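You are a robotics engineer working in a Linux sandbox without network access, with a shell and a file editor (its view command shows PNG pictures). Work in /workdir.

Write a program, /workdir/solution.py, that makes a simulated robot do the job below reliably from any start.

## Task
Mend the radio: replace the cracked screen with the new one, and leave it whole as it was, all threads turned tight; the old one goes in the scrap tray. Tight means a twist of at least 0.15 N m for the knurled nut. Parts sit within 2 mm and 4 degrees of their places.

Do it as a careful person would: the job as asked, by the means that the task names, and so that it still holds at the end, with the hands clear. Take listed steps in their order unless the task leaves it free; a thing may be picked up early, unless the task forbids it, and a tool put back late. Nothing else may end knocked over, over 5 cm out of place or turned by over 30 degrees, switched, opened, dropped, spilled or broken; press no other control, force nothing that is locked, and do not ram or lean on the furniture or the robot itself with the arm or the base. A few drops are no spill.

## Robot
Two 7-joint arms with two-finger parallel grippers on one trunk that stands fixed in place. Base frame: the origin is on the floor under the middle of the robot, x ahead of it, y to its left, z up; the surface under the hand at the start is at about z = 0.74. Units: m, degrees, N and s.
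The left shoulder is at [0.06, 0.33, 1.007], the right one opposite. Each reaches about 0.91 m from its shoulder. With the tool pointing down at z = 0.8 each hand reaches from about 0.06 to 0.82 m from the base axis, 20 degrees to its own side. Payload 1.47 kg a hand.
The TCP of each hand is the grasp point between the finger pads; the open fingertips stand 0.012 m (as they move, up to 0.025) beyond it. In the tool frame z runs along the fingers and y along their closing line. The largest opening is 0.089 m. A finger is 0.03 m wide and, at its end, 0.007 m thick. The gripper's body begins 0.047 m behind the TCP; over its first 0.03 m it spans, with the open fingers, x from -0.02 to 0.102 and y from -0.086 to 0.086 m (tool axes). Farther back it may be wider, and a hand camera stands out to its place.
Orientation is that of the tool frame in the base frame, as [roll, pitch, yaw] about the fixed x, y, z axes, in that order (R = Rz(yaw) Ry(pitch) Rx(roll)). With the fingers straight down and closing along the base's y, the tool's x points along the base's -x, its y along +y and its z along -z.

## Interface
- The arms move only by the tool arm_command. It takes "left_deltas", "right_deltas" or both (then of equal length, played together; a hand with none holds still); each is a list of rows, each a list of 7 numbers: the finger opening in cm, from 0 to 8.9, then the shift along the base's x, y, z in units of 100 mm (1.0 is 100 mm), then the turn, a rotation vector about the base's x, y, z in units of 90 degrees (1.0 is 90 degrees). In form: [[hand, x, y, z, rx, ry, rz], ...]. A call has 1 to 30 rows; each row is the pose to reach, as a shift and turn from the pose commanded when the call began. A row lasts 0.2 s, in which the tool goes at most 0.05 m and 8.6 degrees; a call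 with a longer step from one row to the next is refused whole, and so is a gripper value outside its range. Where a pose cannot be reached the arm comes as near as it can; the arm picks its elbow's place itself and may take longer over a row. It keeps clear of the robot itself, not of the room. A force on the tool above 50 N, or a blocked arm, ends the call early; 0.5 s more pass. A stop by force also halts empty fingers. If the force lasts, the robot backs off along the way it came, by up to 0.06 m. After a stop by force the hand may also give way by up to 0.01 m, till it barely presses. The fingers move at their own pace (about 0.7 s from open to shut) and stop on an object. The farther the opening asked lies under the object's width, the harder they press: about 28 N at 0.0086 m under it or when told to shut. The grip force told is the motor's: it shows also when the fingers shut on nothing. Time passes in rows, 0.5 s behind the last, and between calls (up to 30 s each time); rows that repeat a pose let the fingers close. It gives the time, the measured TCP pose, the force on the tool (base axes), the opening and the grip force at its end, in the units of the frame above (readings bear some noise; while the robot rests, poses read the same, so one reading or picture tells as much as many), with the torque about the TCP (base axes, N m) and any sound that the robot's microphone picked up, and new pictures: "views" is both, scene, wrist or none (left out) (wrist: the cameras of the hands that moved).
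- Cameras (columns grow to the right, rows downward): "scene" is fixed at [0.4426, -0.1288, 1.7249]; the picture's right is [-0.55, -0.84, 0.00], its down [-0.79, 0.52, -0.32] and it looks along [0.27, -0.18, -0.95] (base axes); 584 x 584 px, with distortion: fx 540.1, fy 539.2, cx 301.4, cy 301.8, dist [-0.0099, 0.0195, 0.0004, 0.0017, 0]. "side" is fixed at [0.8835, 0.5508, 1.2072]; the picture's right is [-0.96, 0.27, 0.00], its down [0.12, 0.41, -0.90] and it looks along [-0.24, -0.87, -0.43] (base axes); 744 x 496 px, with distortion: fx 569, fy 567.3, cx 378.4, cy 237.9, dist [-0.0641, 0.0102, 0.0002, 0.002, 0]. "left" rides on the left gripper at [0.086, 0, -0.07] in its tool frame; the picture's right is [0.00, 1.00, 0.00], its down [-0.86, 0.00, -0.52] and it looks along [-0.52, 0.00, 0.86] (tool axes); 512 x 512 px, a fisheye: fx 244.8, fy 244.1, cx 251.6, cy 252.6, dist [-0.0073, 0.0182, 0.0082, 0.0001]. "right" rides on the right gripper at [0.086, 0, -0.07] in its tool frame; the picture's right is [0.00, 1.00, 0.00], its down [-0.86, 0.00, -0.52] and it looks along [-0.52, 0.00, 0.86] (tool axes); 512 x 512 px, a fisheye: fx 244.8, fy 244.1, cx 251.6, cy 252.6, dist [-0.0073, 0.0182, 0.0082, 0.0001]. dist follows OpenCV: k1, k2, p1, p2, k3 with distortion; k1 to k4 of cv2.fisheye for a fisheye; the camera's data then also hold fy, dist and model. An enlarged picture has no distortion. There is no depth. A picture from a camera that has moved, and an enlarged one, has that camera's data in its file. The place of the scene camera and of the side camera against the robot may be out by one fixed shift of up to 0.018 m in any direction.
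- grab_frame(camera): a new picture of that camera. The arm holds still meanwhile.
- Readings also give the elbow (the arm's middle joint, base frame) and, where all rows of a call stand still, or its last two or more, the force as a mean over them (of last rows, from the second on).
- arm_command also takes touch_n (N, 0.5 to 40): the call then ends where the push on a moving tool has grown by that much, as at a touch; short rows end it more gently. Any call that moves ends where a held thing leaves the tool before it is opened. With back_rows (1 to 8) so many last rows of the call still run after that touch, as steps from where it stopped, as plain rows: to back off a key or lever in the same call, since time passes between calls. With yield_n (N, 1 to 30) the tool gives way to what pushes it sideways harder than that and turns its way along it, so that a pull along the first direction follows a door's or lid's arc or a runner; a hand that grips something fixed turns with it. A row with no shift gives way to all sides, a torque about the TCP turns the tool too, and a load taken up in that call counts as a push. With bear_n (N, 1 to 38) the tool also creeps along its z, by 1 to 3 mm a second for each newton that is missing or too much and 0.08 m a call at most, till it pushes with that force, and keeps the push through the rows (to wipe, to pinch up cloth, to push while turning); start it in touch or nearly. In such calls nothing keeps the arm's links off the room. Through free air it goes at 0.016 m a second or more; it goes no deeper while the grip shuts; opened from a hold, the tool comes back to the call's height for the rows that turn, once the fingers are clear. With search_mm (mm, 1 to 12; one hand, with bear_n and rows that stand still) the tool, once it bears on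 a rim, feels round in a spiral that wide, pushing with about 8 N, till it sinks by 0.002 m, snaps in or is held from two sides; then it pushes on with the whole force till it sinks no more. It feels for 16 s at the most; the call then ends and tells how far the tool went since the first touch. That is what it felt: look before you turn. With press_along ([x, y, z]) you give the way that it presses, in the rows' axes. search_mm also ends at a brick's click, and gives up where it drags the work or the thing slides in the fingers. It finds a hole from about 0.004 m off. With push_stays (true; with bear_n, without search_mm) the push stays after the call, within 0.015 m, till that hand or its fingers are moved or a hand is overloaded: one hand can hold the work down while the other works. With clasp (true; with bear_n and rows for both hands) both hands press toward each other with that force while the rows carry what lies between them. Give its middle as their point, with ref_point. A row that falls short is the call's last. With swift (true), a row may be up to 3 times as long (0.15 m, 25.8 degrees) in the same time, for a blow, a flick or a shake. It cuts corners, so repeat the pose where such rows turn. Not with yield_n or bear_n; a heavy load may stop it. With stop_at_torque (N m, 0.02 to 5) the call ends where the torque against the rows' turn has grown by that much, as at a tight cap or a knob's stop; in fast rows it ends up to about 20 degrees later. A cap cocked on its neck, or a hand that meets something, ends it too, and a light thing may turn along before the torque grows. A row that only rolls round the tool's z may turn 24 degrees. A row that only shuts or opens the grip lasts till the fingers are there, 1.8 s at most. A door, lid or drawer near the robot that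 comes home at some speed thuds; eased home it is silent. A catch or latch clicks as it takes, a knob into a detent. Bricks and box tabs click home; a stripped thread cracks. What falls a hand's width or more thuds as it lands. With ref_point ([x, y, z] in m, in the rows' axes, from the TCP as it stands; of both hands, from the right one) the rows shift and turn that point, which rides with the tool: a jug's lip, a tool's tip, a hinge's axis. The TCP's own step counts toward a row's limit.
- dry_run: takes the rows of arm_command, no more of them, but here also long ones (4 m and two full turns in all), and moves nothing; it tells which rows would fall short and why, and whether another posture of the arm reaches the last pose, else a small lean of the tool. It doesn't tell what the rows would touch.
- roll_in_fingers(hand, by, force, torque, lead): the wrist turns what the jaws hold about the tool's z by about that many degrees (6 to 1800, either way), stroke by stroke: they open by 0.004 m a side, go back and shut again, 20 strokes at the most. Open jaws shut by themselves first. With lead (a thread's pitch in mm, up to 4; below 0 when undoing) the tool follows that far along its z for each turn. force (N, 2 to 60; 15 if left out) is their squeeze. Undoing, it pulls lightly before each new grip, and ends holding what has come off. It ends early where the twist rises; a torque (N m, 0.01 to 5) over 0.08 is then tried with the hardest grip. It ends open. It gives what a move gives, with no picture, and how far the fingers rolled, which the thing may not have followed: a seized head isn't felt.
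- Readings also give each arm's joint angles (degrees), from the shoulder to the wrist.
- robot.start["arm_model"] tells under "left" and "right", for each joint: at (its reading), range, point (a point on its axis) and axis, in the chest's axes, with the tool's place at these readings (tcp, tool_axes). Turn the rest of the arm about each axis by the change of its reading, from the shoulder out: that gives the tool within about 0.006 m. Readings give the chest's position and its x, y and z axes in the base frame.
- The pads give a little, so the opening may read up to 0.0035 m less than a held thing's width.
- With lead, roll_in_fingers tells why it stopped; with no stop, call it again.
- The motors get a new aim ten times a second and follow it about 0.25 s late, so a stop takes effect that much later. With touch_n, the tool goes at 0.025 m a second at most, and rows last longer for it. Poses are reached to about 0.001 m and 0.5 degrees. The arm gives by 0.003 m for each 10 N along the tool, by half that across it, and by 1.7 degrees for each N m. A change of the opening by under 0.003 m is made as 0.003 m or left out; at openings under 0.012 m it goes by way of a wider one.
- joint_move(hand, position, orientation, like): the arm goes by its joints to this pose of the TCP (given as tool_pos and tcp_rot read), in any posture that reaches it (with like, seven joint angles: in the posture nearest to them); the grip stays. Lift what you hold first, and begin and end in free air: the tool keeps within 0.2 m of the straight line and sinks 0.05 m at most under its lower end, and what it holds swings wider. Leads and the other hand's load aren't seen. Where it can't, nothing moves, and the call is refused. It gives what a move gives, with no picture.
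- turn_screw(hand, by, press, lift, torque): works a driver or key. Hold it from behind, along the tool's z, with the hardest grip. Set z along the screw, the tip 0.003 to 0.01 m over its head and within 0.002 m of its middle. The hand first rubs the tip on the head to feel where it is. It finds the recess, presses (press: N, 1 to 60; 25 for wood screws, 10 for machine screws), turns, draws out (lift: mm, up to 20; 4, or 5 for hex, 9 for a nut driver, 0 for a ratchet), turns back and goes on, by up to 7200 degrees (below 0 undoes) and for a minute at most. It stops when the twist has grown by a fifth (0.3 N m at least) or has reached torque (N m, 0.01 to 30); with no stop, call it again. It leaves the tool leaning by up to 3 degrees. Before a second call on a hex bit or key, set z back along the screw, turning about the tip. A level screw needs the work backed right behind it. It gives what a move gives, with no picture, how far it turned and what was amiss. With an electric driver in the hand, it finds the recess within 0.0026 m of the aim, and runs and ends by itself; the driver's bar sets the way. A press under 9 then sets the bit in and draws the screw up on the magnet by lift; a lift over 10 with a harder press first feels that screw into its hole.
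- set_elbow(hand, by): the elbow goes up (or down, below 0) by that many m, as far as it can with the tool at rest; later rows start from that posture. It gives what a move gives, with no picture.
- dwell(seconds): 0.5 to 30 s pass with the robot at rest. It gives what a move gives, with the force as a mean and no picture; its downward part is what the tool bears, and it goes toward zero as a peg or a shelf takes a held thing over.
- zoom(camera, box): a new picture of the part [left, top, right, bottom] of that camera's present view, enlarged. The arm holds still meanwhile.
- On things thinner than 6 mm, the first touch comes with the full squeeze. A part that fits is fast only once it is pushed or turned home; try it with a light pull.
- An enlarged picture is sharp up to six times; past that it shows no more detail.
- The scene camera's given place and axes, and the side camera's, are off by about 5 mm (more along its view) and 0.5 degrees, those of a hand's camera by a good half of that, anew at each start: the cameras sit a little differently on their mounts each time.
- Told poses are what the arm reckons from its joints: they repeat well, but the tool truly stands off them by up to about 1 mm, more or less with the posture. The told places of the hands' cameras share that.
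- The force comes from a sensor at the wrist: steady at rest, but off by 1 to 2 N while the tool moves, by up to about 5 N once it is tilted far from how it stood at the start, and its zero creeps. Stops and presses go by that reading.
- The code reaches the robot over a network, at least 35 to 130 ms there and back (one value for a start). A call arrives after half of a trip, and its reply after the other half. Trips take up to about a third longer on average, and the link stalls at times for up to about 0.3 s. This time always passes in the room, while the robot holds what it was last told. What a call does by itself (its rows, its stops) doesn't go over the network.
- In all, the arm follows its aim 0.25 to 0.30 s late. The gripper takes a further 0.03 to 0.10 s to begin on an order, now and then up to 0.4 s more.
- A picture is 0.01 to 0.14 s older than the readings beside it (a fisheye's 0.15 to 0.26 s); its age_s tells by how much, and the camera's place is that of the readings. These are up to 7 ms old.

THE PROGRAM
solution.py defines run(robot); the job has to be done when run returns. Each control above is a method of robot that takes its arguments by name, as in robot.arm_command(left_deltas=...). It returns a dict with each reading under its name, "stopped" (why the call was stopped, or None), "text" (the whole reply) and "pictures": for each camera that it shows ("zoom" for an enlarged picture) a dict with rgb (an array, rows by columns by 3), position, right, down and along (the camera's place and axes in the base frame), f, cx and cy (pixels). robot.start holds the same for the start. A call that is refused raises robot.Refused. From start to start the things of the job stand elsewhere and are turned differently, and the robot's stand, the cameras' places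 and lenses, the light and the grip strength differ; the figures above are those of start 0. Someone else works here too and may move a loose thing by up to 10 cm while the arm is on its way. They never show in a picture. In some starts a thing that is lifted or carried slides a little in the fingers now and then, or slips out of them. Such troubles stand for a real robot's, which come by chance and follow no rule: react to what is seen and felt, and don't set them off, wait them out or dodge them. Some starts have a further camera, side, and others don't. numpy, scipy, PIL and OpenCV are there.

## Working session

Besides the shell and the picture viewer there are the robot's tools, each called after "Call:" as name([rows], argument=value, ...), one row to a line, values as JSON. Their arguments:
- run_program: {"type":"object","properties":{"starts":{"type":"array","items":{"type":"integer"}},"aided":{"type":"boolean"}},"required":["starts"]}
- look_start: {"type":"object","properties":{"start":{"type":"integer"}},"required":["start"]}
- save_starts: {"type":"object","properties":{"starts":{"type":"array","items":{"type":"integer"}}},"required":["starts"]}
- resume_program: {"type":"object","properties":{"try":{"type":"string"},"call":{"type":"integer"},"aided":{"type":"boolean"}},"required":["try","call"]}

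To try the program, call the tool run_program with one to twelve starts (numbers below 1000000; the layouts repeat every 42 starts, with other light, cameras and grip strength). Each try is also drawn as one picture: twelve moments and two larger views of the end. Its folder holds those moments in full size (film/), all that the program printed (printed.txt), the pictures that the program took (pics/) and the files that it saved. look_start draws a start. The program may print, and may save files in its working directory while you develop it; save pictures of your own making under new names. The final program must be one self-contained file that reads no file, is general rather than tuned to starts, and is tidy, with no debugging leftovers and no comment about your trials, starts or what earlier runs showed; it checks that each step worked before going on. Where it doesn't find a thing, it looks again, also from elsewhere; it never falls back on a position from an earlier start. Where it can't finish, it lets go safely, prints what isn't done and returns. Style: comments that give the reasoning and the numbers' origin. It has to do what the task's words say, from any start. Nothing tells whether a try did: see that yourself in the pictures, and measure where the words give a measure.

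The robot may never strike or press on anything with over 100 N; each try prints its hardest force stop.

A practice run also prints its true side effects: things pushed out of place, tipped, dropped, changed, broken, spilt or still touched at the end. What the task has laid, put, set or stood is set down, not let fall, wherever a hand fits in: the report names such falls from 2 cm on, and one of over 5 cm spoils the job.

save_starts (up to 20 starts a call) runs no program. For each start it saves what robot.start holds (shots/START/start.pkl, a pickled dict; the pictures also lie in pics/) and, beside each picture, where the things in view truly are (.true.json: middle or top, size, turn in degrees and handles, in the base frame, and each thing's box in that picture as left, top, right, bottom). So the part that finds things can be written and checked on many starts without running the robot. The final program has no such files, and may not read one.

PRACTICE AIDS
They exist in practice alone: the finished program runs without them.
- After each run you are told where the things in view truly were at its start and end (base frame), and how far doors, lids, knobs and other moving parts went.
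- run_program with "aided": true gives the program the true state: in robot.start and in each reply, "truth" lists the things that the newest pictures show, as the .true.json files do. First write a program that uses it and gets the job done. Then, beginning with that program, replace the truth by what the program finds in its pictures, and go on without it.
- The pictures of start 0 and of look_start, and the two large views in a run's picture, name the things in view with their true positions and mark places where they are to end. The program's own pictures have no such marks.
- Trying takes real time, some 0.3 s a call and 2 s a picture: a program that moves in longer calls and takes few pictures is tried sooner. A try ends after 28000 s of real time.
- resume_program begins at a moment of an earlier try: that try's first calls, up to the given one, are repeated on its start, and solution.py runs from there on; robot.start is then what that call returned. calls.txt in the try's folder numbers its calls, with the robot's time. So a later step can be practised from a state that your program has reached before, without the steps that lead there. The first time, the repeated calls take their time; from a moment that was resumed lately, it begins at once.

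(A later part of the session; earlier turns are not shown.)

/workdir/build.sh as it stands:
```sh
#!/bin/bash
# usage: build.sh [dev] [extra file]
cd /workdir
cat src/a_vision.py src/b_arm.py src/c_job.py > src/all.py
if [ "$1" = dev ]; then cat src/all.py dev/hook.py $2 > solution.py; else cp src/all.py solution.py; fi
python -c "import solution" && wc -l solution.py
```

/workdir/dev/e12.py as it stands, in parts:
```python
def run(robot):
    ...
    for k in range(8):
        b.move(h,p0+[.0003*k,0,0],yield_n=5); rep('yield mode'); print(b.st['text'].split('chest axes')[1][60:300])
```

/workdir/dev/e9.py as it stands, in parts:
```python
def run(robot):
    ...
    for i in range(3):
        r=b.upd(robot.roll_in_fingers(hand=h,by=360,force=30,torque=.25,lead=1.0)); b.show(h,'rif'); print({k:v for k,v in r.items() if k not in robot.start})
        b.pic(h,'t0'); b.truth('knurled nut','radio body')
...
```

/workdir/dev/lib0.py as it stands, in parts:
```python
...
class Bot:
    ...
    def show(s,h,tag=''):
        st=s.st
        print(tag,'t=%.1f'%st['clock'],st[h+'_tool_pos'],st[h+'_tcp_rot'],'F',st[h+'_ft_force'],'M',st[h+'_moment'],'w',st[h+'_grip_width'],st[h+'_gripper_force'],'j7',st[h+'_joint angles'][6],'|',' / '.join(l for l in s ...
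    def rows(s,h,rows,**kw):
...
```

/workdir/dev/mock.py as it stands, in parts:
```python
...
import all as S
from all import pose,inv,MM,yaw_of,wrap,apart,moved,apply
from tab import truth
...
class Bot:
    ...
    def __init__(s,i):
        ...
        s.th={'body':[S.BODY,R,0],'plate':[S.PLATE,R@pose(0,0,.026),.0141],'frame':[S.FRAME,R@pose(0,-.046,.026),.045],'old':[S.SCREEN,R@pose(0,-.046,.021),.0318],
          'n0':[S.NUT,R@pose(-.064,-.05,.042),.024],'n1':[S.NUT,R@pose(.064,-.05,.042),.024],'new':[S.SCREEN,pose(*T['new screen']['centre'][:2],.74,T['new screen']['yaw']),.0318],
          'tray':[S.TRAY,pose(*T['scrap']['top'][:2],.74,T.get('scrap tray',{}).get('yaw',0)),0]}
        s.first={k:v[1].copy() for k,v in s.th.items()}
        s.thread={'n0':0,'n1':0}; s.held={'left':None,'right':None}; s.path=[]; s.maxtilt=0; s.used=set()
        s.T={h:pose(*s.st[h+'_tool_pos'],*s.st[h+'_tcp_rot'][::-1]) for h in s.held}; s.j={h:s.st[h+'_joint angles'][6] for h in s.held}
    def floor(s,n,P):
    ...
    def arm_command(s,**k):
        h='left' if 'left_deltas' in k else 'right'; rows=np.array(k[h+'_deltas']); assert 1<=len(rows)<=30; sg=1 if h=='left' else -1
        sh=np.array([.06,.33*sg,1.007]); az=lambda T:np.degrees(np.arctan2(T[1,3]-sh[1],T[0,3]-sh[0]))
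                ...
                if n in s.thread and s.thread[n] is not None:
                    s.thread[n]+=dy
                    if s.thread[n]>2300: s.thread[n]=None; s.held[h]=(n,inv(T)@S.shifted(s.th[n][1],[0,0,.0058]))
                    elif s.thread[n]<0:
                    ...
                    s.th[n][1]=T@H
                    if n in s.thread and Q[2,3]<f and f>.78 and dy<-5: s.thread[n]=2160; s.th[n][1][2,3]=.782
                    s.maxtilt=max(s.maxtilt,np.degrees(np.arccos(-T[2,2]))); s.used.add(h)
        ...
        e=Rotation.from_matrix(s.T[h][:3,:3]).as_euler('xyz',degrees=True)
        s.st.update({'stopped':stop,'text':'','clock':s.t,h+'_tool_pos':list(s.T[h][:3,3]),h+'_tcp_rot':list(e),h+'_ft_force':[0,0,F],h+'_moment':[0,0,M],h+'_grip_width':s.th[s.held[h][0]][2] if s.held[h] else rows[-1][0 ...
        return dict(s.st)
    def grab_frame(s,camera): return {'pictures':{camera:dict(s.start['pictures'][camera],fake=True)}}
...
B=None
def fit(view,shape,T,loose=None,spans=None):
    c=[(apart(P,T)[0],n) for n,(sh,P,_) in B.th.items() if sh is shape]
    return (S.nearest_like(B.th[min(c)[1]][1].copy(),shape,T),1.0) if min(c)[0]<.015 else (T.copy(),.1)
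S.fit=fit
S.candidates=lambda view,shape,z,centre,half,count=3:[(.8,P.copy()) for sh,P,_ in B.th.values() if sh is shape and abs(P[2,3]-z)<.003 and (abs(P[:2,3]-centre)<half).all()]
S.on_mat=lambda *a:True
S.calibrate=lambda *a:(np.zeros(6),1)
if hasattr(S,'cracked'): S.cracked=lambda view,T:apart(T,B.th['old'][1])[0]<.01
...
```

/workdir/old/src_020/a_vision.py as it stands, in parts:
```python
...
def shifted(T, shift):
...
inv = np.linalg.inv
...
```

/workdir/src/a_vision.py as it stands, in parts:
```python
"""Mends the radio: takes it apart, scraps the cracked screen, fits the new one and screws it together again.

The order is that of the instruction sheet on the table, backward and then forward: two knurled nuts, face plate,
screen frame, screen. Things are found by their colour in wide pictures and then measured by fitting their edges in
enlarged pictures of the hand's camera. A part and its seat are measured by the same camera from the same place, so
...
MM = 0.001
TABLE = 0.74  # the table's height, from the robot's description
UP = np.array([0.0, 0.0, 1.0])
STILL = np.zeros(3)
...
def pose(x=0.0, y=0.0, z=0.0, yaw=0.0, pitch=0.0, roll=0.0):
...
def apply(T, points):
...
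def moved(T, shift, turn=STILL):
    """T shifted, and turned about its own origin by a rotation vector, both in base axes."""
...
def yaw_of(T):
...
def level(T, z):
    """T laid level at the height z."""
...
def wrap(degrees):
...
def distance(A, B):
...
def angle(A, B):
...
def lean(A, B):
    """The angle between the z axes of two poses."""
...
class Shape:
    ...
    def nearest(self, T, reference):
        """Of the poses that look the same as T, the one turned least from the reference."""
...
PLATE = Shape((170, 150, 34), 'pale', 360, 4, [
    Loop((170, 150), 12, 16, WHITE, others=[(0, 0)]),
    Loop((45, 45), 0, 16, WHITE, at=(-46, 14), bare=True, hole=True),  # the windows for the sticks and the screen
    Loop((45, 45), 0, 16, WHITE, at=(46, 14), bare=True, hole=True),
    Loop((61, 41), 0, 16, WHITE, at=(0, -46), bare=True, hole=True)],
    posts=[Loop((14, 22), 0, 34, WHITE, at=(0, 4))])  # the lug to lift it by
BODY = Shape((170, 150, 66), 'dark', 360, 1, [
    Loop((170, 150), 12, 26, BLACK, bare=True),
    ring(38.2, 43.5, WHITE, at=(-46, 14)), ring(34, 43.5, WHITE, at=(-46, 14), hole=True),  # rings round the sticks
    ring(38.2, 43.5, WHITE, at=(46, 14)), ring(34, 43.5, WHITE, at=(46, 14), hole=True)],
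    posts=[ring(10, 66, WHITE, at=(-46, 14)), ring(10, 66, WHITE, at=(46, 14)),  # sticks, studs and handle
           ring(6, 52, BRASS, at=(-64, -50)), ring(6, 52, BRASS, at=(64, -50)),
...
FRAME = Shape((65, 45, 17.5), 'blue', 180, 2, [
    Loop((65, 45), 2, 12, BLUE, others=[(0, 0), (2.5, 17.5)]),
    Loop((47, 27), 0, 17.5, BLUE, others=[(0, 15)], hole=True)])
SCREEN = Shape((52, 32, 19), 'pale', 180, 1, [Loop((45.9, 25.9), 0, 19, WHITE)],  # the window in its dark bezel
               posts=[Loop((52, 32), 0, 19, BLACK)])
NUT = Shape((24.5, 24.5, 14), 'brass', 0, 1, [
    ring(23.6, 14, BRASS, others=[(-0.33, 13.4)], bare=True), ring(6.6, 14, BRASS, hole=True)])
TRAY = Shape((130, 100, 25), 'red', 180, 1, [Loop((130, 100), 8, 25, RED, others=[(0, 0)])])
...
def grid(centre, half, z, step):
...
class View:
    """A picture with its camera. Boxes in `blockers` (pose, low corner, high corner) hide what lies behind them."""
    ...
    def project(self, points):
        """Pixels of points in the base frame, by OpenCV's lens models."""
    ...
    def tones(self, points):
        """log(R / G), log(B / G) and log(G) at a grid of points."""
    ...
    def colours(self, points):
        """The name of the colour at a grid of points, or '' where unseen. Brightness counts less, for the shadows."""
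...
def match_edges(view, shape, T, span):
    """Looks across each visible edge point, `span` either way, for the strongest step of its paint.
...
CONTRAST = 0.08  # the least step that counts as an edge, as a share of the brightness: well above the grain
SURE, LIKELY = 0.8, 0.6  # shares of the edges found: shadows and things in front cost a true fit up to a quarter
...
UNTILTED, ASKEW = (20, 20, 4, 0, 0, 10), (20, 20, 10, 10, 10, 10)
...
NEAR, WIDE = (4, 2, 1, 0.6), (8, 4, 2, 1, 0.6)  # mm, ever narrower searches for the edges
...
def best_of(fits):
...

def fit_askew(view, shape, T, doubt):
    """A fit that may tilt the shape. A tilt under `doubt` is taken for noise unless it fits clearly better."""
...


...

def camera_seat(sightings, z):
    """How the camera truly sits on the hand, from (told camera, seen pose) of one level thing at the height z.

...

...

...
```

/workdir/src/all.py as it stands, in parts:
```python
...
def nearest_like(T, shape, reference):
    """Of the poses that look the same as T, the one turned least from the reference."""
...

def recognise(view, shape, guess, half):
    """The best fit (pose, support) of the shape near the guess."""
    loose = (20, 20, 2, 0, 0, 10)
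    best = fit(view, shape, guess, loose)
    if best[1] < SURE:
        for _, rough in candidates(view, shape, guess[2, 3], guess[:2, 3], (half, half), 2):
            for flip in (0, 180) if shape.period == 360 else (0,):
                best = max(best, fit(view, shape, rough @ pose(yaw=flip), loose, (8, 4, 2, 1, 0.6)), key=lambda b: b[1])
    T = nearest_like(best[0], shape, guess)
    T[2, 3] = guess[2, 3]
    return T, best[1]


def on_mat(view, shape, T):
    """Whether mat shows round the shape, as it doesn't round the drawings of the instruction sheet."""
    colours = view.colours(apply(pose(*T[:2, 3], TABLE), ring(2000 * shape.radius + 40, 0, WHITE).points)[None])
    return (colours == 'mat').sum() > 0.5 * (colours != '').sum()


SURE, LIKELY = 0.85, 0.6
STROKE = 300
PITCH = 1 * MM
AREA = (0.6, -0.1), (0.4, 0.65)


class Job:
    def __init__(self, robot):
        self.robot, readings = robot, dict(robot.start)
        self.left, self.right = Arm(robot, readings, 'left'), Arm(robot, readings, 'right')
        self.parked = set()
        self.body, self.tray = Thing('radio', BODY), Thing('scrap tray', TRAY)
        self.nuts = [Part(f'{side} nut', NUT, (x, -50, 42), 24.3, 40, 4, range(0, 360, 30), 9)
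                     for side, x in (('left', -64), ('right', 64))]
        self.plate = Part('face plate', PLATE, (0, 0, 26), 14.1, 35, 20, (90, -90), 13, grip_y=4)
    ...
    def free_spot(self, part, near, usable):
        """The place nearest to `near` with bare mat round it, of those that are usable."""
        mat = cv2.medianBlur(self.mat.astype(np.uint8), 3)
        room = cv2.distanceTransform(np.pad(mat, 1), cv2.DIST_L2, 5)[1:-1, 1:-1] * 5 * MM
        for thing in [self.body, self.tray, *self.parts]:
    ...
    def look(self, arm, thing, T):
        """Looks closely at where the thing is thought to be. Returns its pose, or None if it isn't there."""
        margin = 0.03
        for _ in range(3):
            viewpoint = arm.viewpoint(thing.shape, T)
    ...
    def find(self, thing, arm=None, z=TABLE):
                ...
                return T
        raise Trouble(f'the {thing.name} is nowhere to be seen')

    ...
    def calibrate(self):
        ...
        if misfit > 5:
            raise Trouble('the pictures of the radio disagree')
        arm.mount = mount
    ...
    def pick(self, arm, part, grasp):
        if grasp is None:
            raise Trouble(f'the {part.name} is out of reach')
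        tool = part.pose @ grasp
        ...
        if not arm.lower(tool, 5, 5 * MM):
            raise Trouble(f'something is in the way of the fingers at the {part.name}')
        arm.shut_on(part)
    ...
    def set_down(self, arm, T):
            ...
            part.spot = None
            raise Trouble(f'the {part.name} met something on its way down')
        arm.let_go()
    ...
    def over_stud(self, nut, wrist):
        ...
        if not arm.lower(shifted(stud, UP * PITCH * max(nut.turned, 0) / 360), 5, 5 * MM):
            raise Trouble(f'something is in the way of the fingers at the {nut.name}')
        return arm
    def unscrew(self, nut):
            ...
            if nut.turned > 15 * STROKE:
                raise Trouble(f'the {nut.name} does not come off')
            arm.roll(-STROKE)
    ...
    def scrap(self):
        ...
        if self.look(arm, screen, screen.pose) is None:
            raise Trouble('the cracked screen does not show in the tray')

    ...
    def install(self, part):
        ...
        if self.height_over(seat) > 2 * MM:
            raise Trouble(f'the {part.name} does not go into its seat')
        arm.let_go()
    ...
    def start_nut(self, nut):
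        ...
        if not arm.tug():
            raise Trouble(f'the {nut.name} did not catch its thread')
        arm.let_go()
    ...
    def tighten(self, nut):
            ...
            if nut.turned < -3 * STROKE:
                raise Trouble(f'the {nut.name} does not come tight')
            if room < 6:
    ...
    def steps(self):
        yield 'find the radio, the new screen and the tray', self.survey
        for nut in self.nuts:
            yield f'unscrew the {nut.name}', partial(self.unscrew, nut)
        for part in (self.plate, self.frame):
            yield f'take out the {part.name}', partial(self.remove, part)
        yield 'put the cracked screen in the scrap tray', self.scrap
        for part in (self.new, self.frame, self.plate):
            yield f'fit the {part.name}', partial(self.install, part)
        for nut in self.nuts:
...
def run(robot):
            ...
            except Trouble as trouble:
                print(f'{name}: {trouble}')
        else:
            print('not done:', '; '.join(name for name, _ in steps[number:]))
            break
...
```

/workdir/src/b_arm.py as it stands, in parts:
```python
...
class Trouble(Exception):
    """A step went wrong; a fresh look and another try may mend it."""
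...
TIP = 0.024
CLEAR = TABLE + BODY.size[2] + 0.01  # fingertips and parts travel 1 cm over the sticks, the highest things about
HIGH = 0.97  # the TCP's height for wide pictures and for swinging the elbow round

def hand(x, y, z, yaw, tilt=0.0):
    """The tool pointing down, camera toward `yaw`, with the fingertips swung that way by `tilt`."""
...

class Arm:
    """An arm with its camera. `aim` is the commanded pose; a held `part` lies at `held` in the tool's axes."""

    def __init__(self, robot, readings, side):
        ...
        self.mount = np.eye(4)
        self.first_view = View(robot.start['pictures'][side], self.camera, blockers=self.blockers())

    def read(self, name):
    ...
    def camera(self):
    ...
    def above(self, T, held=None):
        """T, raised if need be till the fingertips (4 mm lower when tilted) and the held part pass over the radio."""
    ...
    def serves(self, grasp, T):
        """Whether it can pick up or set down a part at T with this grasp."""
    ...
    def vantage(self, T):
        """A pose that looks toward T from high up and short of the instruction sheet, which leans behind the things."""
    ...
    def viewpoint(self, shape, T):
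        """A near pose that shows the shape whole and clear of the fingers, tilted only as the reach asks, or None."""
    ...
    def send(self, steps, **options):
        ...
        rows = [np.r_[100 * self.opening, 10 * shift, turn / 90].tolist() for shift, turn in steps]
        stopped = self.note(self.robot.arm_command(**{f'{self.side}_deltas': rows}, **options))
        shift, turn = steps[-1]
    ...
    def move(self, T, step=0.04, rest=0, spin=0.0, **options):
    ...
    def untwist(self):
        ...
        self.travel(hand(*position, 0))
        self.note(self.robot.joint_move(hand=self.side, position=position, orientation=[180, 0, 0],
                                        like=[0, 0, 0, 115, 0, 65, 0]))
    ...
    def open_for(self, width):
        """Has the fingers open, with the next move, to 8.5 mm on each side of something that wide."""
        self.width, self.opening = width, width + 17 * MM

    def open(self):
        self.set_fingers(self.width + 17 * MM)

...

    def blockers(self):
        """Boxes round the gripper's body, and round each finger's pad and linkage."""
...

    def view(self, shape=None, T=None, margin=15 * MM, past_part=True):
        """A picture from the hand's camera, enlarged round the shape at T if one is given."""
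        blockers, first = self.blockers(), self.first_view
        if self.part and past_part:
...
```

```bash
cd /workdir && python - <<'E'
import re
s=open('src/a_vision.py').read()
old=s[s.index('def fit_askew('):s.index('def camera_seat(')]
new='''def recognise(view, shape, guess, half):
    """The best level fit of the shape within `half` of the guess."""
    best = fit(view, shape, guess)
    if best[0] < SURE:
        roughs = [T @ pose(yaw=flip) for _, T in candidates(view, shape, guess[2, 3], guess[:2, 3], (half, half), 2)
                  for flip in ((0, 180) if shape.period == 360 else (0,))]
        best = best_of([best, *(fit(view, shape, T, UNTILTED, WIDE) for T in roughs)])
    return best[0], shape.nearest(best[1], guess)


def fit_askew(view, shape, T, doubt):
    """A fit that may tilt the shape. A tilt under `doubt` is taken for noise unless it fits clearly better."""
    plain = best_of(fit(view, shape, T, UNTILTED, spans) for spans in (NEAR, WIDE))
    tilted = fit(view, shape, plain[1], ASKEW)
    best = tilted if tilted[0] > plain[0] + (0.1 if lean(T, tilted[1]) < doubt else -0.02) else plain
    if best[0] < SURE:  # a fit finds its way from some 10 degrees off, so steeper tilts need their own beginnings
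        top = pose(z=shape.top)
        steep = best_of(fit(view, shape, P @ top @ pose(pitch=pitch, roll=roll) @ inv(top), ASKEW, WIDE)
                        for P, pitch, roll in product((T, plain[1]), (0, -18, 18), (0, -18, 18)))
        best = steep if steep[0] > best[0] + 0.1 else best
    return best


def cracked(view, T):
    """Whether the screen at T is the cracked one: blue-black blots cover a third of its green-grey window.

    They are 0.13 to 0.3 higher in log(B / G), which a shadow changes by 0.03 at most."""
    points = apply(T, grid((0, 0), (20 * MM, 10 * MM), SCREEN.top, MM))
    blue = view.tones(points)[..., 1]
    return np.percentile(blue, 90) - np.percentile(blue, 30) > 0.08


'''
s=s.replace(old,new)
open('src/a_vision.py','w').write(s)

s=open('src/b_arm.py').read()
old=s[s.index('    def blockers(self):'):s.index('    def view(self, shape=None')]
s=s.replace(old,'')
s=s.replace('''class Arm:
''','''def hand_boxes(tool, opening):
    """Boxes (pose, low corner, high corner) round the gripper's body, and round each finger's pad and linkage."""
    gap = opening / 2 - MM
    boxes = [(tool, np.array([-0.04, -0.086, -0.15]), np.array([0.04, 0.086, -0.047]))]
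    for T in (tool, tool @ pose(yaw=180)):
        boxes += [(T, np.array([-0.017, gap, -0.03]), np.array([0.017, gap + 0.015, 0.026])),
                  (T, np.array([-0.02, gap, -0.07]), np.array([0.02, gap + 0.041, -0.008]))]
    return boxes


class Arm:
''')
s=s.replace("self.first_view = View(robot.start['pictures'][side], self.camera, blockers=self.blockers())","self.first_view = View(robot.start['pictures'][side], self.camera, None, hand_boxes(self.tool, self.opening))")
s=s.replace("blockers, first = self.blockers(), self.first_view","blockers, first = hand_boxes(self.tool, self.read('grip_width')), self.first_view")
s=s.replace('''HIGH = 0.97 ''','''ROOM = 17 * MM  # the fingers open by that much more than a thing's width: enough for a rough pose, and yet slim
HIGH = 0.97 ''')
s=s.replace('''        """Has the fingers open, with the next move, to 8.5 mm on each side of something that wide."""
        self.width, self.opening = width, width + 17 * MM''','''        """Has the fingers open, with the next move, for something that wide."""
        self.width, self.opening = width, width + ROOM''')
s=s.replace("self.set_fingers(self.width + 17 * MM)","self.set_fingers(self.width + ROOM)")
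open('src/b_arm.py','w').write(s)
E
cat > src/c_job.py <<'E'


# ---------------------------------------------------------------- the things and how they are held

PITCH = 1 * MM
THREAD = 2100  # a nut runs for nearly six turns between its seat and the plain tip of its stud
STROKE = 300  # of the last joint's 350 degrees
TIGHT = 0.2  # N m: the 0.15 asked for, and a third more for the sensor's error
AREA = (0.6, -0.1), (0.4, 0.65)  # the middle and the half sizes of the table's part that is searched


class Thing:
    """`pose` is where it was last seen or put, and `spot` a place on the mat that is kept free for it."""

    def __init__(self, name, shape):
        self.name, self.shape = name, shape
        self.pose = self.spot = None
        self.fitted = self.lost = False

    def heights(self):
        return [TABLE]


class Part(Thing):
    """A part of the radio. All in mm: its `seat` there, how far over that it first meets its guides (`entry`), the
    `block` that the fingers take (at `grip_y`), and how far over its underside the fingertips stay (`tips`).

    `yaws` are the camera's directions in the grasps that leave room for the fingers in the radio."""

    def __init__(self, name, shape, seat, entry, block, tips, yaws, grip_y=0, fitted=True):
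        super().__init__(name, shape)
        self.home, self.block = pose(*np.array(seat) * MM), np.array(block) * MM
        self.entry, self.tips, self.grip_y = entry * MM, tips * MM, grip_y * MM
        self.yaws, self.fitted = yaws, fitted
        self.turned = 0  # how far a nut is undone

    @property
    def seat(self):
        return self.home @ pose(z=PITCH * np.clip(self.turned, 0, THREAD) / 360)

    def heights(self):
        """Where its underside may be: in its seat, on the table or, after a fall, on top of anything."""
        if self.lost:
            return TABLE + np.arange(0, BODY.size[2], 15 * MM)
        return [TABLE + self.fitted * self.seat[2, 3]]

    def grasp(self, yaw, tilt):
        """The tool's pose in the part's axes; tilted fingers are raised, since one of their corners dips."""
        return hand(0, self.grip_y, self.tips + 0.01 * np.sin(np.radians(tilt)), yaw, tilt) @ pose(z=-TIP)

    def width(self, grasp):
        return norm(grasp[:2, 1] * self.block)


class Job:
    def __init__(self, robot):
        self.robot, readings = robot, dict(robot.start)
        self.arms = self.right, self.left = Arm(robot, readings, 'right'), Arm(robot, readings, 'left')
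        self.parked = set()
        self.body, self.tray = Thing('radio', BODY), Thing('scrap tray', TRAY)
        self.nuts = [Part(f'{side} nut', NUT, (x, -50, 42), 5, (24.3, 24.3), 4, range(0, 360, 30))
                     for side, x in (('left', -64), ('right', 64))]
        self.plate = Part('face plate', PLATE, (0, 0, 26), 13, (14.1, 22), 20, (90, -90), grip_y=4)
        self.frame = Part('screen frame', FRAME, (0, -46, 26), 14, (65, 45), 3, (0, 180))
        self.old, self.new = (Part(name, SCREEN, (0, -46, 21), 5, (52, 31.8), 8, (0, 180), fitted=fitted)
                              for name, fitted in (('cracked screen', True), ('new screen', False)))
        self.parts = [*self.nuts, self.plate, self.frame, self.old, self.new]
        self.things = [self.body, self.tray, *self.parts]
        self.ground = grid(*AREA, TABLE, 5 * MM)
        self.mat = np.zeros(self.ground.shape[:2], bool)
        for view in (View(robot.start['pictures']['scene']), self.right.first_view, self.left.first_view):
            self.note_mat(view)

    # ------------------------------------------------------------ room to work

    def park(self, arm):
        """Takes the hand up and aside, out of the other's way and of the scene camera's view of the things."""
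        if arm not in self.parked:
            place = 0.33, 0.45 * arm.sense, 1.05
            arm.go(hand(*place, arm.outward(pose(*place)) + np.clip(arm.sense * arm.wrist, -140, 140)))
            self.parked.add(arm)

    def use(self, arm):
        self.park(self.left if arm is self.right else self.right)
        self.parked.discard(arm)
        return arm

    def note_mat(self, view):
        self.mat |= view.colours(self.ground) == 'mat'
        return view

    def away_from(self, T):
        return norm((self.ground - T[:3, 3])[..., :2], axis=-1)

    def free_spot(self, part, near, usable):
        """The place nearest to `near` with bare mat round it, of those that are usable.

        It should leave 3 cm round the part and room for the gripper (8.5 cm); each cm less counts as 10 cm of way."""
        mat = cv2.medianBlur(self.mat.astype(np.uint8), 3)
        room = cv2.distanceTransform(np.pad(mat, 1), cv2.DIST_L2, 5)[1:-1, 1:-1] * 5 * MM
        for thing in self.things:
            for T in (thing.pose, thing.spot):
                if thing is not part and T is not None and not thing.fitted:
                    room = np.minimum(room, self.away_from(T) - thing.shape.radius)
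        want = max(part.shape.radius + 0.03, 0.085)
        cost, enough = self.away_from(near) + 10 * np.maximum(want - room, 0), room > want - 0.03
        for place in self.ground[enough][cost[enough].argsort()]:
            if usable(pose(*place)):
                return pose(*place)
        raise Trouble(f'there is no free place for the {part.name}')

    # ------------------------------------------------------------ finding things

    def twin_at(self, thing, T):
        """Whether T is the known place of the other nut or screen."""
        return any(other is not thing and other.shape is thing.shape and other.pose is not None
                   and distance(other.pose, T) < thing.shape.size[2] for other in self.parts)

    def sight(self, arm, thing, guess, half):
        """Fits the thing within `half` of the guess, in an enlarged picture from where the hand is."""
        shape, view = thing.shape, arm.view(thing.shape, guess, half)
        fits = [recognise(view, shape, level(guess, z), half) for z in thing.heights()]
        if thing.lost:  # it may lean on something; the tilt of a small thing is unsure by up to 10 degrees from here
            fits = [fit_askew(view, shape, T, 10) for _, T in sorted(fits, key=lambda found: -found[0])[:3]]
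        return best_of((support, T) for support, T in fits if not self.twin_at(thing, T) and
                       (shape is not SCREEN or support < SURE or cracked(view, T) == (thing is self.old)))

    def suggested(self, view, thing, centre, half):
        """Places in a wide picture that have the thing's colour and outline, and that pass a look from afar.

        The hand doesn't go near them before that, as some are drawings on the instruction sheet, which it could hit."""
        roughs = [rough for z in thing.heights()[::2]
                  for rough in candidates(self.note_mat(view), thing.shape, z, centre, half, 4)]
        tried = []
        for score, rough in sorted(roughs, key=lambda found: -found[0]):
            if score > 0.25 and not self.twin_at(thing, rough) and all(distance(rough, T) > 0.04 for T in tried):
                tried.append(rough)
                self.use(self.right).go(self.right.vantage(rough))
                support, T = self.sight(self.right, thing, rough, 0.04)
                if support > LIKELY:
                    yield T

    def guesses(self, thing):
        """Where the thing may be: where it was, within a good 10 cm of that, and then anywhere on the table."""
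        arm = self.right
        if thing.pose is not None:
            last = level(thing.pose, np.median(thing.heights()))
            yield last
            self.use(arm).go(arm.vantage(last))
            yield from self.suggested(arm.view(), thing, last[:2, 3], (0.14, 0.14))
        for each in self.arms:
            self.park(each)
        yield from self.suggested(View(self.robot.grab_frame(camera='scene')['pictures']['scene']), thing, *AREA)
        for middle in product((0.7, 0.45), (-0.45, -0.1, 0.25)):
            self.use(arm).go(arm.vantage(pose(*middle, TABLE)))
            yield from self.suggested(arm.view(), thing, middle, (0.2, 0.22))

    def look(self, thing, T):
        """Looks closely at where the thing is thought to be. Returns its pose, or None if it isn't there.

        A thing that shows over 1 cm off may be cut by the picture's edge, and is looked at again."""
        for _ in range(3):
            arm = next((arm for arm in self.arms if arm.viewpoint(thing.shape, T) is not None), None)
            if arm is None:
                break
            self.use(arm).go(arm.viewpoint(thing.shape, T))
            guess, (support, T) = T, self.sight(arm, thing, T, 0.03)
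            if support < LIKELY / 2:
                break
            if distance(T, guess) < 0.01:
                return T if support > (LIKELY if thing.shape.large or thing.shape is FRAME else SURE) else None
        return None

    def find(self, thing):
        for guess in self.guesses(thing):
            T = self.look(thing, guess)
            if T is not None:
                thing.pose = T
                return T
        raise Trouble(f'the {thing.name} is nowhere to be seen')

    def radio_face(self):
        """What shows of the radio, and where that sits on its body."""
        return (self.plate, self.plate.seat) if self.plate.fitted else (self.body, np.eye(4))

    def place_radio(self, T):
        self.body.pose = T
        for part in self.parts:
            if part.fitted:
                part.pose = T @ part.seat

    def find_radio(self):
        face, seat = self.radio_face()
        self.place_radio(self.find(face) @ inv(seat))

    def locate(self, part):
        if part.fitted:
            self.find_radio()
        else:
            self.find(part)

    def confirm(self, arm, thing):
        """The thing's pose measured once more, from where the hand hovers: someone may have moved it meanwhile."""
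        view = arm.view(thing.shape, thing.pose)
        if thing.lost:
            support, T = fit_askew(view, thing.shape, thing.pose, 5)
        else:
            support, T = best_of(fit(view, thing.shape, thing.pose, UNTILTED, spans) for spans in (NEAR, WIDE))
        if support < LIKELY:
            raise Trouble(f'the {thing.name} is not where it should be')
        return T

    def confirm_radio(self, arm):
        face, seat = self.radio_face()
        self.place_radio(self.confirm(arm, face) @ inv(seat))

    def calibrate(self):
        """Finds the radio, and from four pictures of it the true seat of the right hand's camera."""
        self.find_radio()
        arm, sightings, plate = self.use(self.right), [], level(self.plate.pose, *self.plate.heights())
        outward = arm.outward(plate)
        for turn, back in ((-110, 0), (0, 0.06), (0, 0), (110, 0)):
            places = [moved(hand(*plate[:3, 3], outward + turn), apply(pose(yaw=outward), [-more, 0, 0.15]))
                      for more in back + np.arange(0, 0.2, 0.01)]
            arm.go(next(filter(arm.reaches, places), places[-1]))
            view = arm.view(PLATE, plate)
            _, rough = fit(view, PLATE, plate, UNTILTED, (8, 6, 4))
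            support, seen = fit(view, PLATE, rough, (5, 5, 5, 1, 1, 1), NEAR)
            if support < LIKELY:
                raise Trouble('the radio is not where it should be')
            sightings.append((view.camera, seen))
            self.note_mat(arm.view())
        mount, misfit = camera_seat(sightings, plate[2, 3])
        if misfit > 5:
            raise Trouble('the pictures of the radio disagree')
        arm.mount = mount

    def survey(self):
        """Finds the other things, and keeps the nearest large place for the face plate before the nuts take it."""
        self.find(self.tray)
        self.find(self.new)
        turn = pose(yaw=yaw_of(self.body.pose))
        self.plate.spot = self.free_spot(self.plate, self.body.pose,
                                         lambda T: bool(self.grasps(self.right, self.plate, [T @ turn], 0)))

    # ------------------------------------------------------------ taking and setting down

    @staticmethod
    def grasps(arm, part, places, most_tilt, turns=(0,)):
        """The grasps with which the arm reaches the part at all these places, the least tilted and turned first."""
        ahead = arm.outward(places[0]) - yaw_of(places[0])
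        options = (part.grasp(yaw + turn, tilt) for tilt, turn in product(range(0, most_tilt + 1, 5), turns)
                   for yaw in sorted(part.yaws, key=lambda yaw: abs(wrap(yaw + turn - ahead))))
        return [grasp for grasp in options if all(arm.serves(grasp, T) for T in places)]

    def clashes(self, part, grasp):
        """How many points of other things the open hand would come down on, by over 3 mm, at a loose part."""
        if part.fitted:
            return 0
        tops = np.concatenate([apply(thing.pose, thing.shape.tops) for thing in self.things
                               if thing is not part and thing.pose is not None]) - 3 * MM * UP
        boxes = hand_boxes(part.pose @ grasp, part.width(grasp) + ROOM)
        return sum((abs(apply(inv(T), tops) - (low + high) / 2) < (high - low) / 2).all(1).sum()
                   for T, low, high in boxes)

    def pick(self, arm, part, grasp):
        self.use(arm).open_for(part.width(grasp))
        arm.go(arm.above(part.pose @ grasp))
        part.pose = self.confirm(arm, part)
        arm.go(arm.above(part.pose @ grasp))
        if not arm.lower(part.pose @ grasp, 5, 5 * MM):
            raise Trouble(f'something is in the way of the fingers at the {part.name}')
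        arm.shut_on(part)
        arm.hold(part)
        self.measure_hold(arm)

    def pick_anyhow(self, part):
        """Picks the part up with whichever hand and grasp clears the other things best. Returns that arm."""
        options = [(arm, grasp) for most_tilt, arm in product((20, 55), self.arms)
                   for grasp in self.grasps(arm, part, [part.pose], most_tilt, (0,) if part.fitted else (0, 90))]
        if not options:
            raise Trouble(f'the {part.name} is out of reach')
        arm, grasp = min(options, key=lambda option: self.clashes(part, option[1]))
        self.pick(arm, part, grasp)
        return arm

    @staticmethod
    def measure_hold(arm):
        """Measures how the part lies in the fingers, since it may have slid. Returns whether that worked."""
        shape, expected = arm.part.shape, arm.tool @ arm.held
        doubt = np.degrees(0.8 * MM / shape.radius)  # a fit is good for that much at the corners
        support, T = fit_askew(arm.view(shape, expected, past_part=False), shape, expected, doubt)
        if support > LIKELY:
            arm.held = inv(arm.tool) @ T
        return support > LIKELY

    def set_down(self, arm, T):
        part = arm.part
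        arm.go(arm.above(T @ inv(arm.held)))
        sure = self.measure_hold(arm)
        tool = T @ inv(arm.held)
        arm.go(arm.above(tool))
        arm.feel_down(tool, 12 * MM, 2.5)
        part.spot = None
        if sure and arm.tool[2, 3] > tool[2, 3] + 10 * MM:  # more than it slides, and less than any thing's height
            self.mat[self.away_from(T) < part.shape.radius] = False
            raise Trouble(f'the {part.name} met something on its way down')
        arm.let_go()
        part.pose, part.lost = T, not sure
        arm.move(arm.above(arm.aim), step=0.02)

    def set_aside(self, arm):
        part, grasp = arm.part, inv(arm.held)
        turn = pose(yaw=yaw_of(arm.tool @ arm.held))
        if part.spot is None or not arm.serves(grasp, part.spot @ turn):
            part.spot = self.free_spot(part, arm.tool, lambda T: arm.serves(grasp, T @ turn))
        self.set_down(arm, part.spot @ turn)

    def relay(self, part, taker, near):
        """Lays the part where `taker` gets it with an upright hand, and as near to `near` as that allows."""
        arm = self.pick_anyhow(part)
        grasp = inv(arm.held)

        def lying(T):
            T = T @ pose(yaw=taker.outward(T) - part.yaws[0])
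            return min((T, T @ pose(yaw=180)), key=lambda P: abs(wrap(yaw_of(P @ grasp) - arm.outward(P))))

        def usable(T):
            return arm.serves(grasp, lying(T)) and bool(self.grasps(taker, part, [lying(T)], 0))

        self.set_down(arm, lying(self.free_spot(part, near, usable)))
        self.find(part)

    def in_tray(self, T):
        """Whether T lies on the tray's floor (124 x 94 mm, 4 mm up), with room for half a small part round it."""
        return (abs(apply(inv(self.tray.pose), T[:3, 3])) < [0.052, 0.037, 0.009]).all()

    def rescue(self, part):
        """Finds a part that has fallen and, unless it lies flat on the mat or on its own stud, puts it on the mat."""
        T = self.find(part)
        if part in self.nuts and self.plate.fitted and distance(T, self.body.pose @ part.seat) < 3 * MM:
            part.fitted, part.lost = True, False
        elif abs(T[2, 3] - TABLE) < 2.5 * MM and lean(T, np.eye(4)) < 5 and not self.in_tray(T):
            part.lost = False
        else:
            self.set_aside(self.pick_anyhow(part))

    def free_hands(self):
        for arm in self.arms:
            if arm.part:
                self.set_aside(arm)
            elif arm.opening == 0:
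                arm.open()

    def recover(self):
        """Brings about the state that every step begins from: empty hands, and each part in its seat or on the mat."""
        self.free_hands()
        for part in self.parts:
            if part.lost:
                self.rescue(part)

    # ------------------------------------------------------------ the nuts

    def on_nut(self, nut, yaw):
        return level(self.body.pose @ nut.seat, (self.body.pose @ nut.seat)[2, 3]) @ nut.grasp(
            yaw - yaw_of(self.body.pose), 0)

    def grip_nut(self, nut, wrist):
        """Takes a nut on its stud, with the last joint wound to this angle so that a whole stroke is free."""
        self.find_radio()
        arm = self.use(self.right)
        arm.open_for(nut.block[0])
        arm.go(arm.above(self.on_nut(nut, arm.outward(nut.pose))))
        arm.wind(wrist)
        self.confirm_radio(arm)
        tool = self.on_nut(nut, yaw_of(arm.aim))
        arm.go(arm.above(tool))
        if not arm.lower(tool, 5, 5 * MM):
            raise Trouble(f'something is in the way of the fingers at the {nut.name}')
        arm.shut_on(nut)
        return arm

    def regrip(self, arm, nut, degrees):
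        """Rolls back for another stroke, and follows the nut along its thread."""
        arm.open()
        arm.roll(degrees)
        arm.move(self.on_nut(nut, yaw_of(arm.aim)))
        arm.shut_on(nut)

    @staticmethod
    def lift_nut(arm, nut):
        nut.turned, nut.pose = THREAD, arm.tool @ inv(nut.grasp(0, 0))
        arm.hold(nut)
        arm.wind(0)

    def unscrew(self, nut):
        if not nut.fitted:
            return
        arm = self.grip_nut(nut, 140)
        for _ in range(2 * THREAD // STROKE):
            arm.roll(STROKE)
            nut.turned += STROKE
            if nut.turned >= THREAD and not arm.tug():
                self.lift_nut(arm, nut)
                self.set_aside(arm)
                return
            self.regrip(arm, nut, -STROKE)
        raise Trouble(f'the {nut.name} does not come off')

    def catch_thread(self, arm, nut):
        """The first stroke, under a light push since the shutting fingers lift a loose nut by up to 2 mm."""
        arm.lower(moved(arm.aim, -4 * MM * UP), 3, 2 * MM)
        arm.rise(-MM)
        arm.roll(-STROKE)
        if not arm.tug():
            self.lift_nut(arm, nut)
            raise Trouble(f'the {nut.name} did not catch its thread')
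        nut.turned = THREAD - STROKE
        self.regrip(arm, nut, STROKE)

    def screw_on(self, nut):
        """Runs the nut down till the twist rises, then goes on in small steps and reads the twist at rest each time."""
        self.install(nut)
        arm = self.grip_nut(nut, -140)
        if nut.turned >= THREAD:
            self.catch_thread(arm, nut)
        room, firm, feel = STROKE, 0, 0
        while firm < 2:
            if nut.turned < -3 * STROKE:
                nut.turned = 0
                raise Trouble(f'the {nut.name} does not come tight')
            if room < 6:
                self.regrip(arm, nut, STROKE - room)
                room = STROKE
            before = yaw_of(arm.aim)
            if feel:  # a stop comes late and lets the twist off; 8 steps take that up again, or show it was false
                arm.roll(-6)
                twist = arm.read('moment')[2] - arm.idle_twist
                firm += twist >= TIGHT
                feel = 8 if twist > TIGHT / 2 else feel - 1
            elif arm.roll(-room, 23.9 if nut.turned > 3 * STROKE else 12, stop_at_torque=TIGHT):
                feel = 8
            turn = (before - yaw_of(arm.aim) + 20) % 360 - 20
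            room, nut.turned = room - turn, nut.turned - turn
        arm.open()
        if nut.turned > 3 * STROKE:  # the thread may catch up to a turn early or late, but no more
            self.unscrew(nut)
            raise Trouble(f'the {nut.name} jammed on its way down')

    # ------------------------------------------------------------ the other parts

    def remove(self, part):
        if part.fitted:
            self.find_radio()
            self.set_aside(self.pick_anyhow(part))

    def bin_place(self, arm, grasp):
        """How the screen is to lie on the tray's floor, 4 mm up, so that the hand points straight out from its arm."""
        return pose(*self.tray.pose[:2, 3], TABLE + 4 * MM, arm.outward(self.tray.pose) - yaw_of(grasp))

    def bin_grasp(self, arm):
        """A grasp that gets the cracked screen into the tray, or None. In the radio there is no room to tilt."""
        screen = self.old
        options = [grasp for grasp in self.grasps(arm, screen, [screen.pose], 0 if screen.fitted else 55)
                   if arm.serves(grasp, self.bin_place(arm, grasp))]
        return min(options, key=partial(self.clashes, screen), default=None)

    def scrap(self):
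        screen, tray = self.old, self.tray
        self.find(tray)
        self.locate(screen)
        if self.in_tray(screen.pose):
            return
        # The right hand gets 0.72 m out with little tilt; beyond that the nearer arm carries it.
        arm = min(self.arms, key=lambda arm: max(distance(arm.shoulder, tray.pose), 0.72))
        if self.bin_grasp(arm) is None or screen.fitted and arm is self.left:
            self.relay(screen, arm, tray.pose)
        grasp = self.bin_grasp(arm)
        if grasp is None:
            raise Trouble('the scrap tray is out of reach')
        self.pick(arm, screen, grasp)
        arm.go(arm.above(self.bin_place(arm, inv(arm.held)) @ inv(arm.held)))
        tray.pose = self.confirm(arm, tray)
        self.set_down(arm, self.bin_place(arm, inv(arm.held)))
        if not self.in_tray(self.find(screen)):
            raise Trouble('the cracked screen does not show in the tray')

    def fitting_grasp(self, part):
        """A clear grasp for the right hand and the part's place in the radio's axes, turned least; or None.

        The hand stays upright so as to clear the sticks; only the plate's high lug allows some tilt."""
        places = [part.seat @ pose(yaw=yaw) for yaw in range(0, 360, part.shape.period or 30)]
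        places.sort(key=lambda place: angle(self.body.pose @ place, part.pose))
        for place in places:
            for grasp in self.grasps(self.right, part, [part.pose, self.body.pose @ place], 15 * (part is self.plate)):
                if not self.clashes(part, grasp):
                    return grasp, place
        return None

    def install(self, part):
        if part.fitted:
            return
        arm = self.right
        self.find_radio()
        self.find(part)
        if self.fitting_grasp(part) is None:
            self.relay(part, arm, self.body.pose)
        choice = self.fitting_grasp(part)
        if choice is None:
            raise Trouble(f'the hand cannot take the {part.name} to its seat')
        grasp, place = choice
        self.pick(arm, part, grasp)

        # The radio is measured past the held part; the plate has to stand back by 10 cm for that.
        hover = arm.above(self.body.pose @ place @ inv(arm.held))
        arm.go(hover @ pose(-0.1 * (part is self.plate)))
        self.confirm_radio(arm)
        seat = self.body.pose @ place
        arm.go(arm.above(seat @ inv(arm.held)))
        if not self.measure_hold(arm):
            raise Trouble(f'the {part.name} cannot be made out in the fingers')
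        self.insert(arm, seat)

        # Till it has been seen in its seat, it counts as fallen.
        part.pose, part.lost = seat, True
        arm.move(arm.above(arm.aim), step=0.02)
        seen = self.confirm(arm, part)
        if distance(seen, seat) > 3 * MM or lean(seen, seat) > (10 if part in self.nuts else 4):
            raise Trouble(f'the {part.name} does not sit in its seat')
        part.fitted, part.lost = True, False

    @staticmethod
    def insert(arm, seat):
        """Lowers the held part into its seat, feeling round for it if it stops on a rim, and lets go of it there."""
        part, tool = arm.part, seat @ inv(arm.held)
        arm.go(arm.above(tool))
        arm.feel_down(tool, part.entry + 4 * MM, 3)
        for _ in range(3):
            if not 2 * MM < (arm.tool - tool)[2, 3] < part.entry + 3 * MM:
                break
            arm.send([(STILL, STILL)] * 5, bear_n=5, search_mm=3, press_along=[0, 0, -1])
        if (arm.tool - tool)[2, 3] > 2 * MM:
            raise Trouble(f'the {part.name} does not go into its seat')
        arm.let_go()

    # ------------------------------------------------------------ the whole job

    def steps(self):
        yield 'find the radio', self.calibrate
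        yield 'find the scrap tray and the new screen', self.survey
        for nut in self.nuts:
            yield f'unscrew the {nut.name}', partial(self.unscrew, nut)
        for part in (self.plate, self.frame):
            yield f'take out the {part.name}', partial(self.remove, part)
        yield 'put the cracked screen in the scrap tray', self.scrap
        for part in (self.new, self.frame, self.plate):
            yield f'fit the {part.name}', partial(self.install, part)
        for nut in self.nuts:
            yield f'screw the {nut.name} on tight', partial(self.screw_on, nut)
        yield 'see that the cracked screen still lies in the tray', self.scrap

    def attempt(self, name, *actions):
        """Does the actions in turn, and begins again after trouble, up to six times. Returns whether they got done."""
        for _ in range(6):
            try:
                for action in actions:
                    action()
                return True
            except (Trouble, self.robot.Refused) as trouble:
                print(f'{name}: {trouble}')
        return False

    def withdraw(self, arm):
        """Parks the arm. What it could not set aside, it first lowers onto whatever is under it."""
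        if arm.part:
            arm.lower(moved(arm.aim, UP * (TABLE - arm.aim[2, 3])), 3, 2 * MM)
            arm.let_go()
        self.park(arm)


def run(robot):
    job = Job(robot)
    steps = list(job.steps())
    while steps and job.attempt(steps[0][0], job.recover, steps[0][1]):
        print(f'done: {steps.pop(0)[0]}')
    job.attempt('free the hands', job.free_hands)
    for arm in job.arms:
        job.attempt(f'take the {arm.side} hand away', partial(job.withdraw, arm))
    print('not done: ' + '; '.join(name for name, _ in steps) if steps else 'the radio is mended')
E
python - <<'E'
s=open('/workdir/src/c_job.py').read()
s=s.replace('''        return level(self.body.pose @ nut.seat, (self.body.pose @ nut.seat)[2, 3]) @ nut.grasp(
            yaw - yaw_of(self.body.pose), 0)
''','''        return self.body.pose @ nut.seat @ nut.grasp(yaw - yaw_of(self.body.pose), 0)
''')
open('/workdir/src/c_job.py','w').write(s)
E
cat > dev/hook.py <<'E'


# ======== development hook
import time as _time, pickle as _pickle, traceback as _tb, sys as _sys, os as _os
np.set_printoptions(precision=2, suppress=True, linewidth=220)
_S = dict(n=0, job=None, depth=0)
_NAMES = {id(v): k for k, v in list(globals().items()) if isinstance(v, Shape)}
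def _show(T): return 'None' if T is None else '(%.1f %.1f %.1f | %.1f %.1f %.1f)' % (*(T[:3, 3] * 1000), *Rotation.from_matrix(T[:3, :3]).as_euler('xyz', degrees=True))
def _log(*a): print('  [%6.1f #%d]' % (_S['job'].right.readings['clock'] if _S['job'] else 0, _S['n']), *a)
def _caller():
    f = _sys._getframe(2)
    while f.f_code.co_name.startswith(('<', 'best_of', '_')): f = f.f_back
    return f.f_code.co_name + '<' + f.f_back.f_code.co_name
def _draw(view, shape, P, q):
    if hasattr(view, 'number') and q >= getattr(view, 'best', -1):
        view.best = q
        im = (255 * np.clip(view.picture['rgb'] / 255 * 1.5, 0, 1) ** .8).astype(np.uint8)[..., ::-1].copy()
        pts, ac, fo, c, off = match_edges(view, shape, P, MM)
        for p, cc, o in zip(view.project(apply(P, pts)), c, off):
            cv2.circle(im, tuple(np.round(p * 8).astype(int)), 8, (0, 255, 0) if cc > CONTRAST and abs(o) < .6 * MM else (0, 0, 255), -1, cv2.LINE_AA, 3)
        cv2.imwrite('f%04d.jpg' % view.number, im)
def _wrap(fn, tag):
    def g(view, shape, T, *a):
        _S['depth'] += 1
        try: q, P = fn(view, shape, T, *a)
        finally: _S['depth'] -= 1
        if not _S['depth']:
            _log(tag, _NAMES.get(id(shape)), _caller(), _show(P), 'd', _show(inv(T) @ P), 'q %.2f' % q, 'pic', getattr(view, 'number', '-'))
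            _draw(view, shape, P, q)
        return q, P
    return g
fit, fit_askew, recognise = _wrap(fit, 'fit'), _wrap(fit_askew, 'askew'), _wrap(recognise, 'recog')
_cand = candidates
def candidates(view, shape, z, centre, half, count):
    r = _cand(view, shape, z, centre, half, count)
    if not _S['depth']: _log('cand', _NAMES.get(id(shape)), ' '.join('%.2f(%d %d %d)' % (s, *T[:3, 3] * 1000) for s, T in r))
    return r
_view = Arm.view
def _v(self, *a, **k):
    v = _view(self, *a, **k); v.number = _S['n']
    _pickle.dump(dict(picture={k: x for k, x in v.picture.items() if k != 'rgb'}, png=cv2.imencode('.png', v.picture['rgb'])[1], camera=v.camera, mat=v.mat, blockers=v.blockers, tool=self.tool), open('v%04d.pkl' % v.number, 'wb'))
    return v
Arm.view = _v
class _Robot:
    def __init__(s, r): s._r, s.start, s.Refused = r, r.start, r.Refused
    def __getattr__(s, name):
        def call(**k):
            _S['n'] += 1
            r = getattr(s._r, name)(**k)
            if name in ('arm_command', 'joint_move', 'roll_in_fingers'):
                h = k.get('hand') or ('left' if 'left_deltas' in k else 'right'); rows = k.get(h + '_deltas', [[0] * 7])
                opts = {a: b for a, b in k.items() if 'deltas' not in a}
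                j = r[h + '_joint angles']
                print('    [%6.1f #%d]' % (r['clock'], _S['n']), h[0], _sys._getframe(2).f_code.co_name, len(rows), np.array(rows[-1]) * [1, 100, 100, 100, 90, 90, 90], opts or '', '->', np.array(r[h + '_tool_pos']) * 1000, r[h + '_tcp_rot'], 'F', r[h + '_ft_force'], 'Mz', r[h + '_moment'][2], 'w', r[h + '_grip_width'], 'g', r[h + '_gripper_force'], 'j', '%d %d %d %d' % (j[0], j[1], j[2], j[6]), '|', ' / '.join(r['text'].split('chest axes')[1].split('\n')[1:])[:330].replace("the force on the tool changed by as much as was asked; the commanded pose now lies on the row's line, as far along as the tool got", 'TOUCH'))
            return r
        return call
_init = Job.__init__
def _i(self, robot): _init(self, robot); _S['job'] = self
Job.__init__ = _i
_cal = camera_seat
def camera_seat(s, z):
    m, r = _cal(s, z); _log('mount', _show(m), 'misfit %.1f' % r); return m, r
_spot = Job.free_spot
def _fs(self, part, near, usable):
    T = _spot(self, part, near, usable); _log('spot', part.name, _show(T))
    im = cv2.cvtColor(self.mat.astype(np.uint8) * 120, cv2.COLOR_GRAY2BGR)
    for t, P in [(t, P) for t in self.things for P in (t.pose, t.spot) if P is not None] + [(part, T)]:
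        cv2.circle(im, tuple(np.round((P[1::-1, 3] - self.ground[0, 0, 1::-1]) / .005).astype(int)), int(t.shape.radius / .005), (0, 0, 255) if P is T else (0, 255, 255))
    cv2.imwrite('spot%04d.png' % _S['n'], im[::-1, ::-1])
    return T
Job.free_spot = _fs
_att = Job.attempt
def _a(self, name, *actions):
    _log('step', name)
    st = dict(name=name, mat=np.packbits(self.mat), things=[{k: v for k, v in vars(t).items() if k in ('pose', 'spot', 'fitted', 'lost', 'turned')} for t in self.things],
              arms=[dict(mount=a.mount, aim=a.aim, opening=a.opening, width=a.width, mat=a.first_view.mat) for a in self.arms], parked=[a.side for a in self.parked])
    _pickle.dump(st, open('state%04d.pkl' % _S['n'], 'wb'))
    return _att(self, name, *actions)
Job.attempt = _a
_run = run
def run(robot):
    try: _run(_Robot(robot))
    except Exception: print(_tb.format_exc())
    print('END clock', _S['job'].right.readings['clock'], 'calls', _S['n'])
E
python - <<'E'
s=open('/workdir/dev/mock.py').read()
s=s.replace("from all import pose,inv,MM,yaw_of,wrap,apart,moved,apply","from all import pose,inv,MM,yaw_of,wrap,moved,apply\napart=lambda A,B:(S.distance(A,B),S.angle(A,B))")
s=s.replace("S.shifted(","moved(").replace("S.nearest_like(B.th[min(c)[1]][1].copy(),shape,T),1.0) if min(c)[0]<.015 else (T.copy(),.1)","1.0,shape.nearest(B.th[min(c)[1]][1].copy(),T)) if min(c)[0]<.015 else (.1,T.copy())")
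s=s.replace("S.on_mat=lambda *a:True\nS.calibrate=lambda *a:(np.zeros(6),1)","S.camera_seat=lambda *a:(np.eye(4),1)")
s=s.replace("if n in s.thread and Q[2,3]<f and f>.78 and dy<-5: s.thread[n]=2160; s.th[n][1][2,3]=.782","if n in s.thread and Q[2,3]<f and f>.78 and dy<-5: s.thread[n]=2160")
s=s.replace("s.thread[n]+=dy\n","s.thread[n]+=dy; s.th[n][1][2,3]=.782+np.clip(s.thread[n],0,2100)/360e3\n").replace("s.held[h]=(n,inv(T)@moved(s.th[n][1],[0,0,.0058]))","s.held[h]=(n,inv(T)@s.th[n][1])")
open('/workdir/dev/mock.py','w').write(s)
E
./build.sh dev && time python dev/mock.py 0 1 11 37
```

```text
1342 solution.py
0 OK t 682 tilt 20 {'right', 'left'} [] ['the radio is mended']
1 OK t 638 tilt 0 {'right'} [] ['the radio is mended']
11 FAIL t 455 tilt 20 {'right', 'left'} [] ['fit the new screen: the fingers did not shut on the new screen', 'fit the new screen: the fingers did not shut on the new screen', 'fit the new screen: the fingers did not shut on the new screen']
37 OK t 680 tilt 40 {'right', 'left'} [] ['the radio is mended']/workdir/dev/mock.py:51: RuntimeWarning: invalid value encountered in arccos
  s.maxtilt=max(s.maxtilt,np.degrees(np.arccos(-T[2,2]))); s.used.add(h)

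real	0m4.723s
user	0m4.700s
sys	0m0.177s
```

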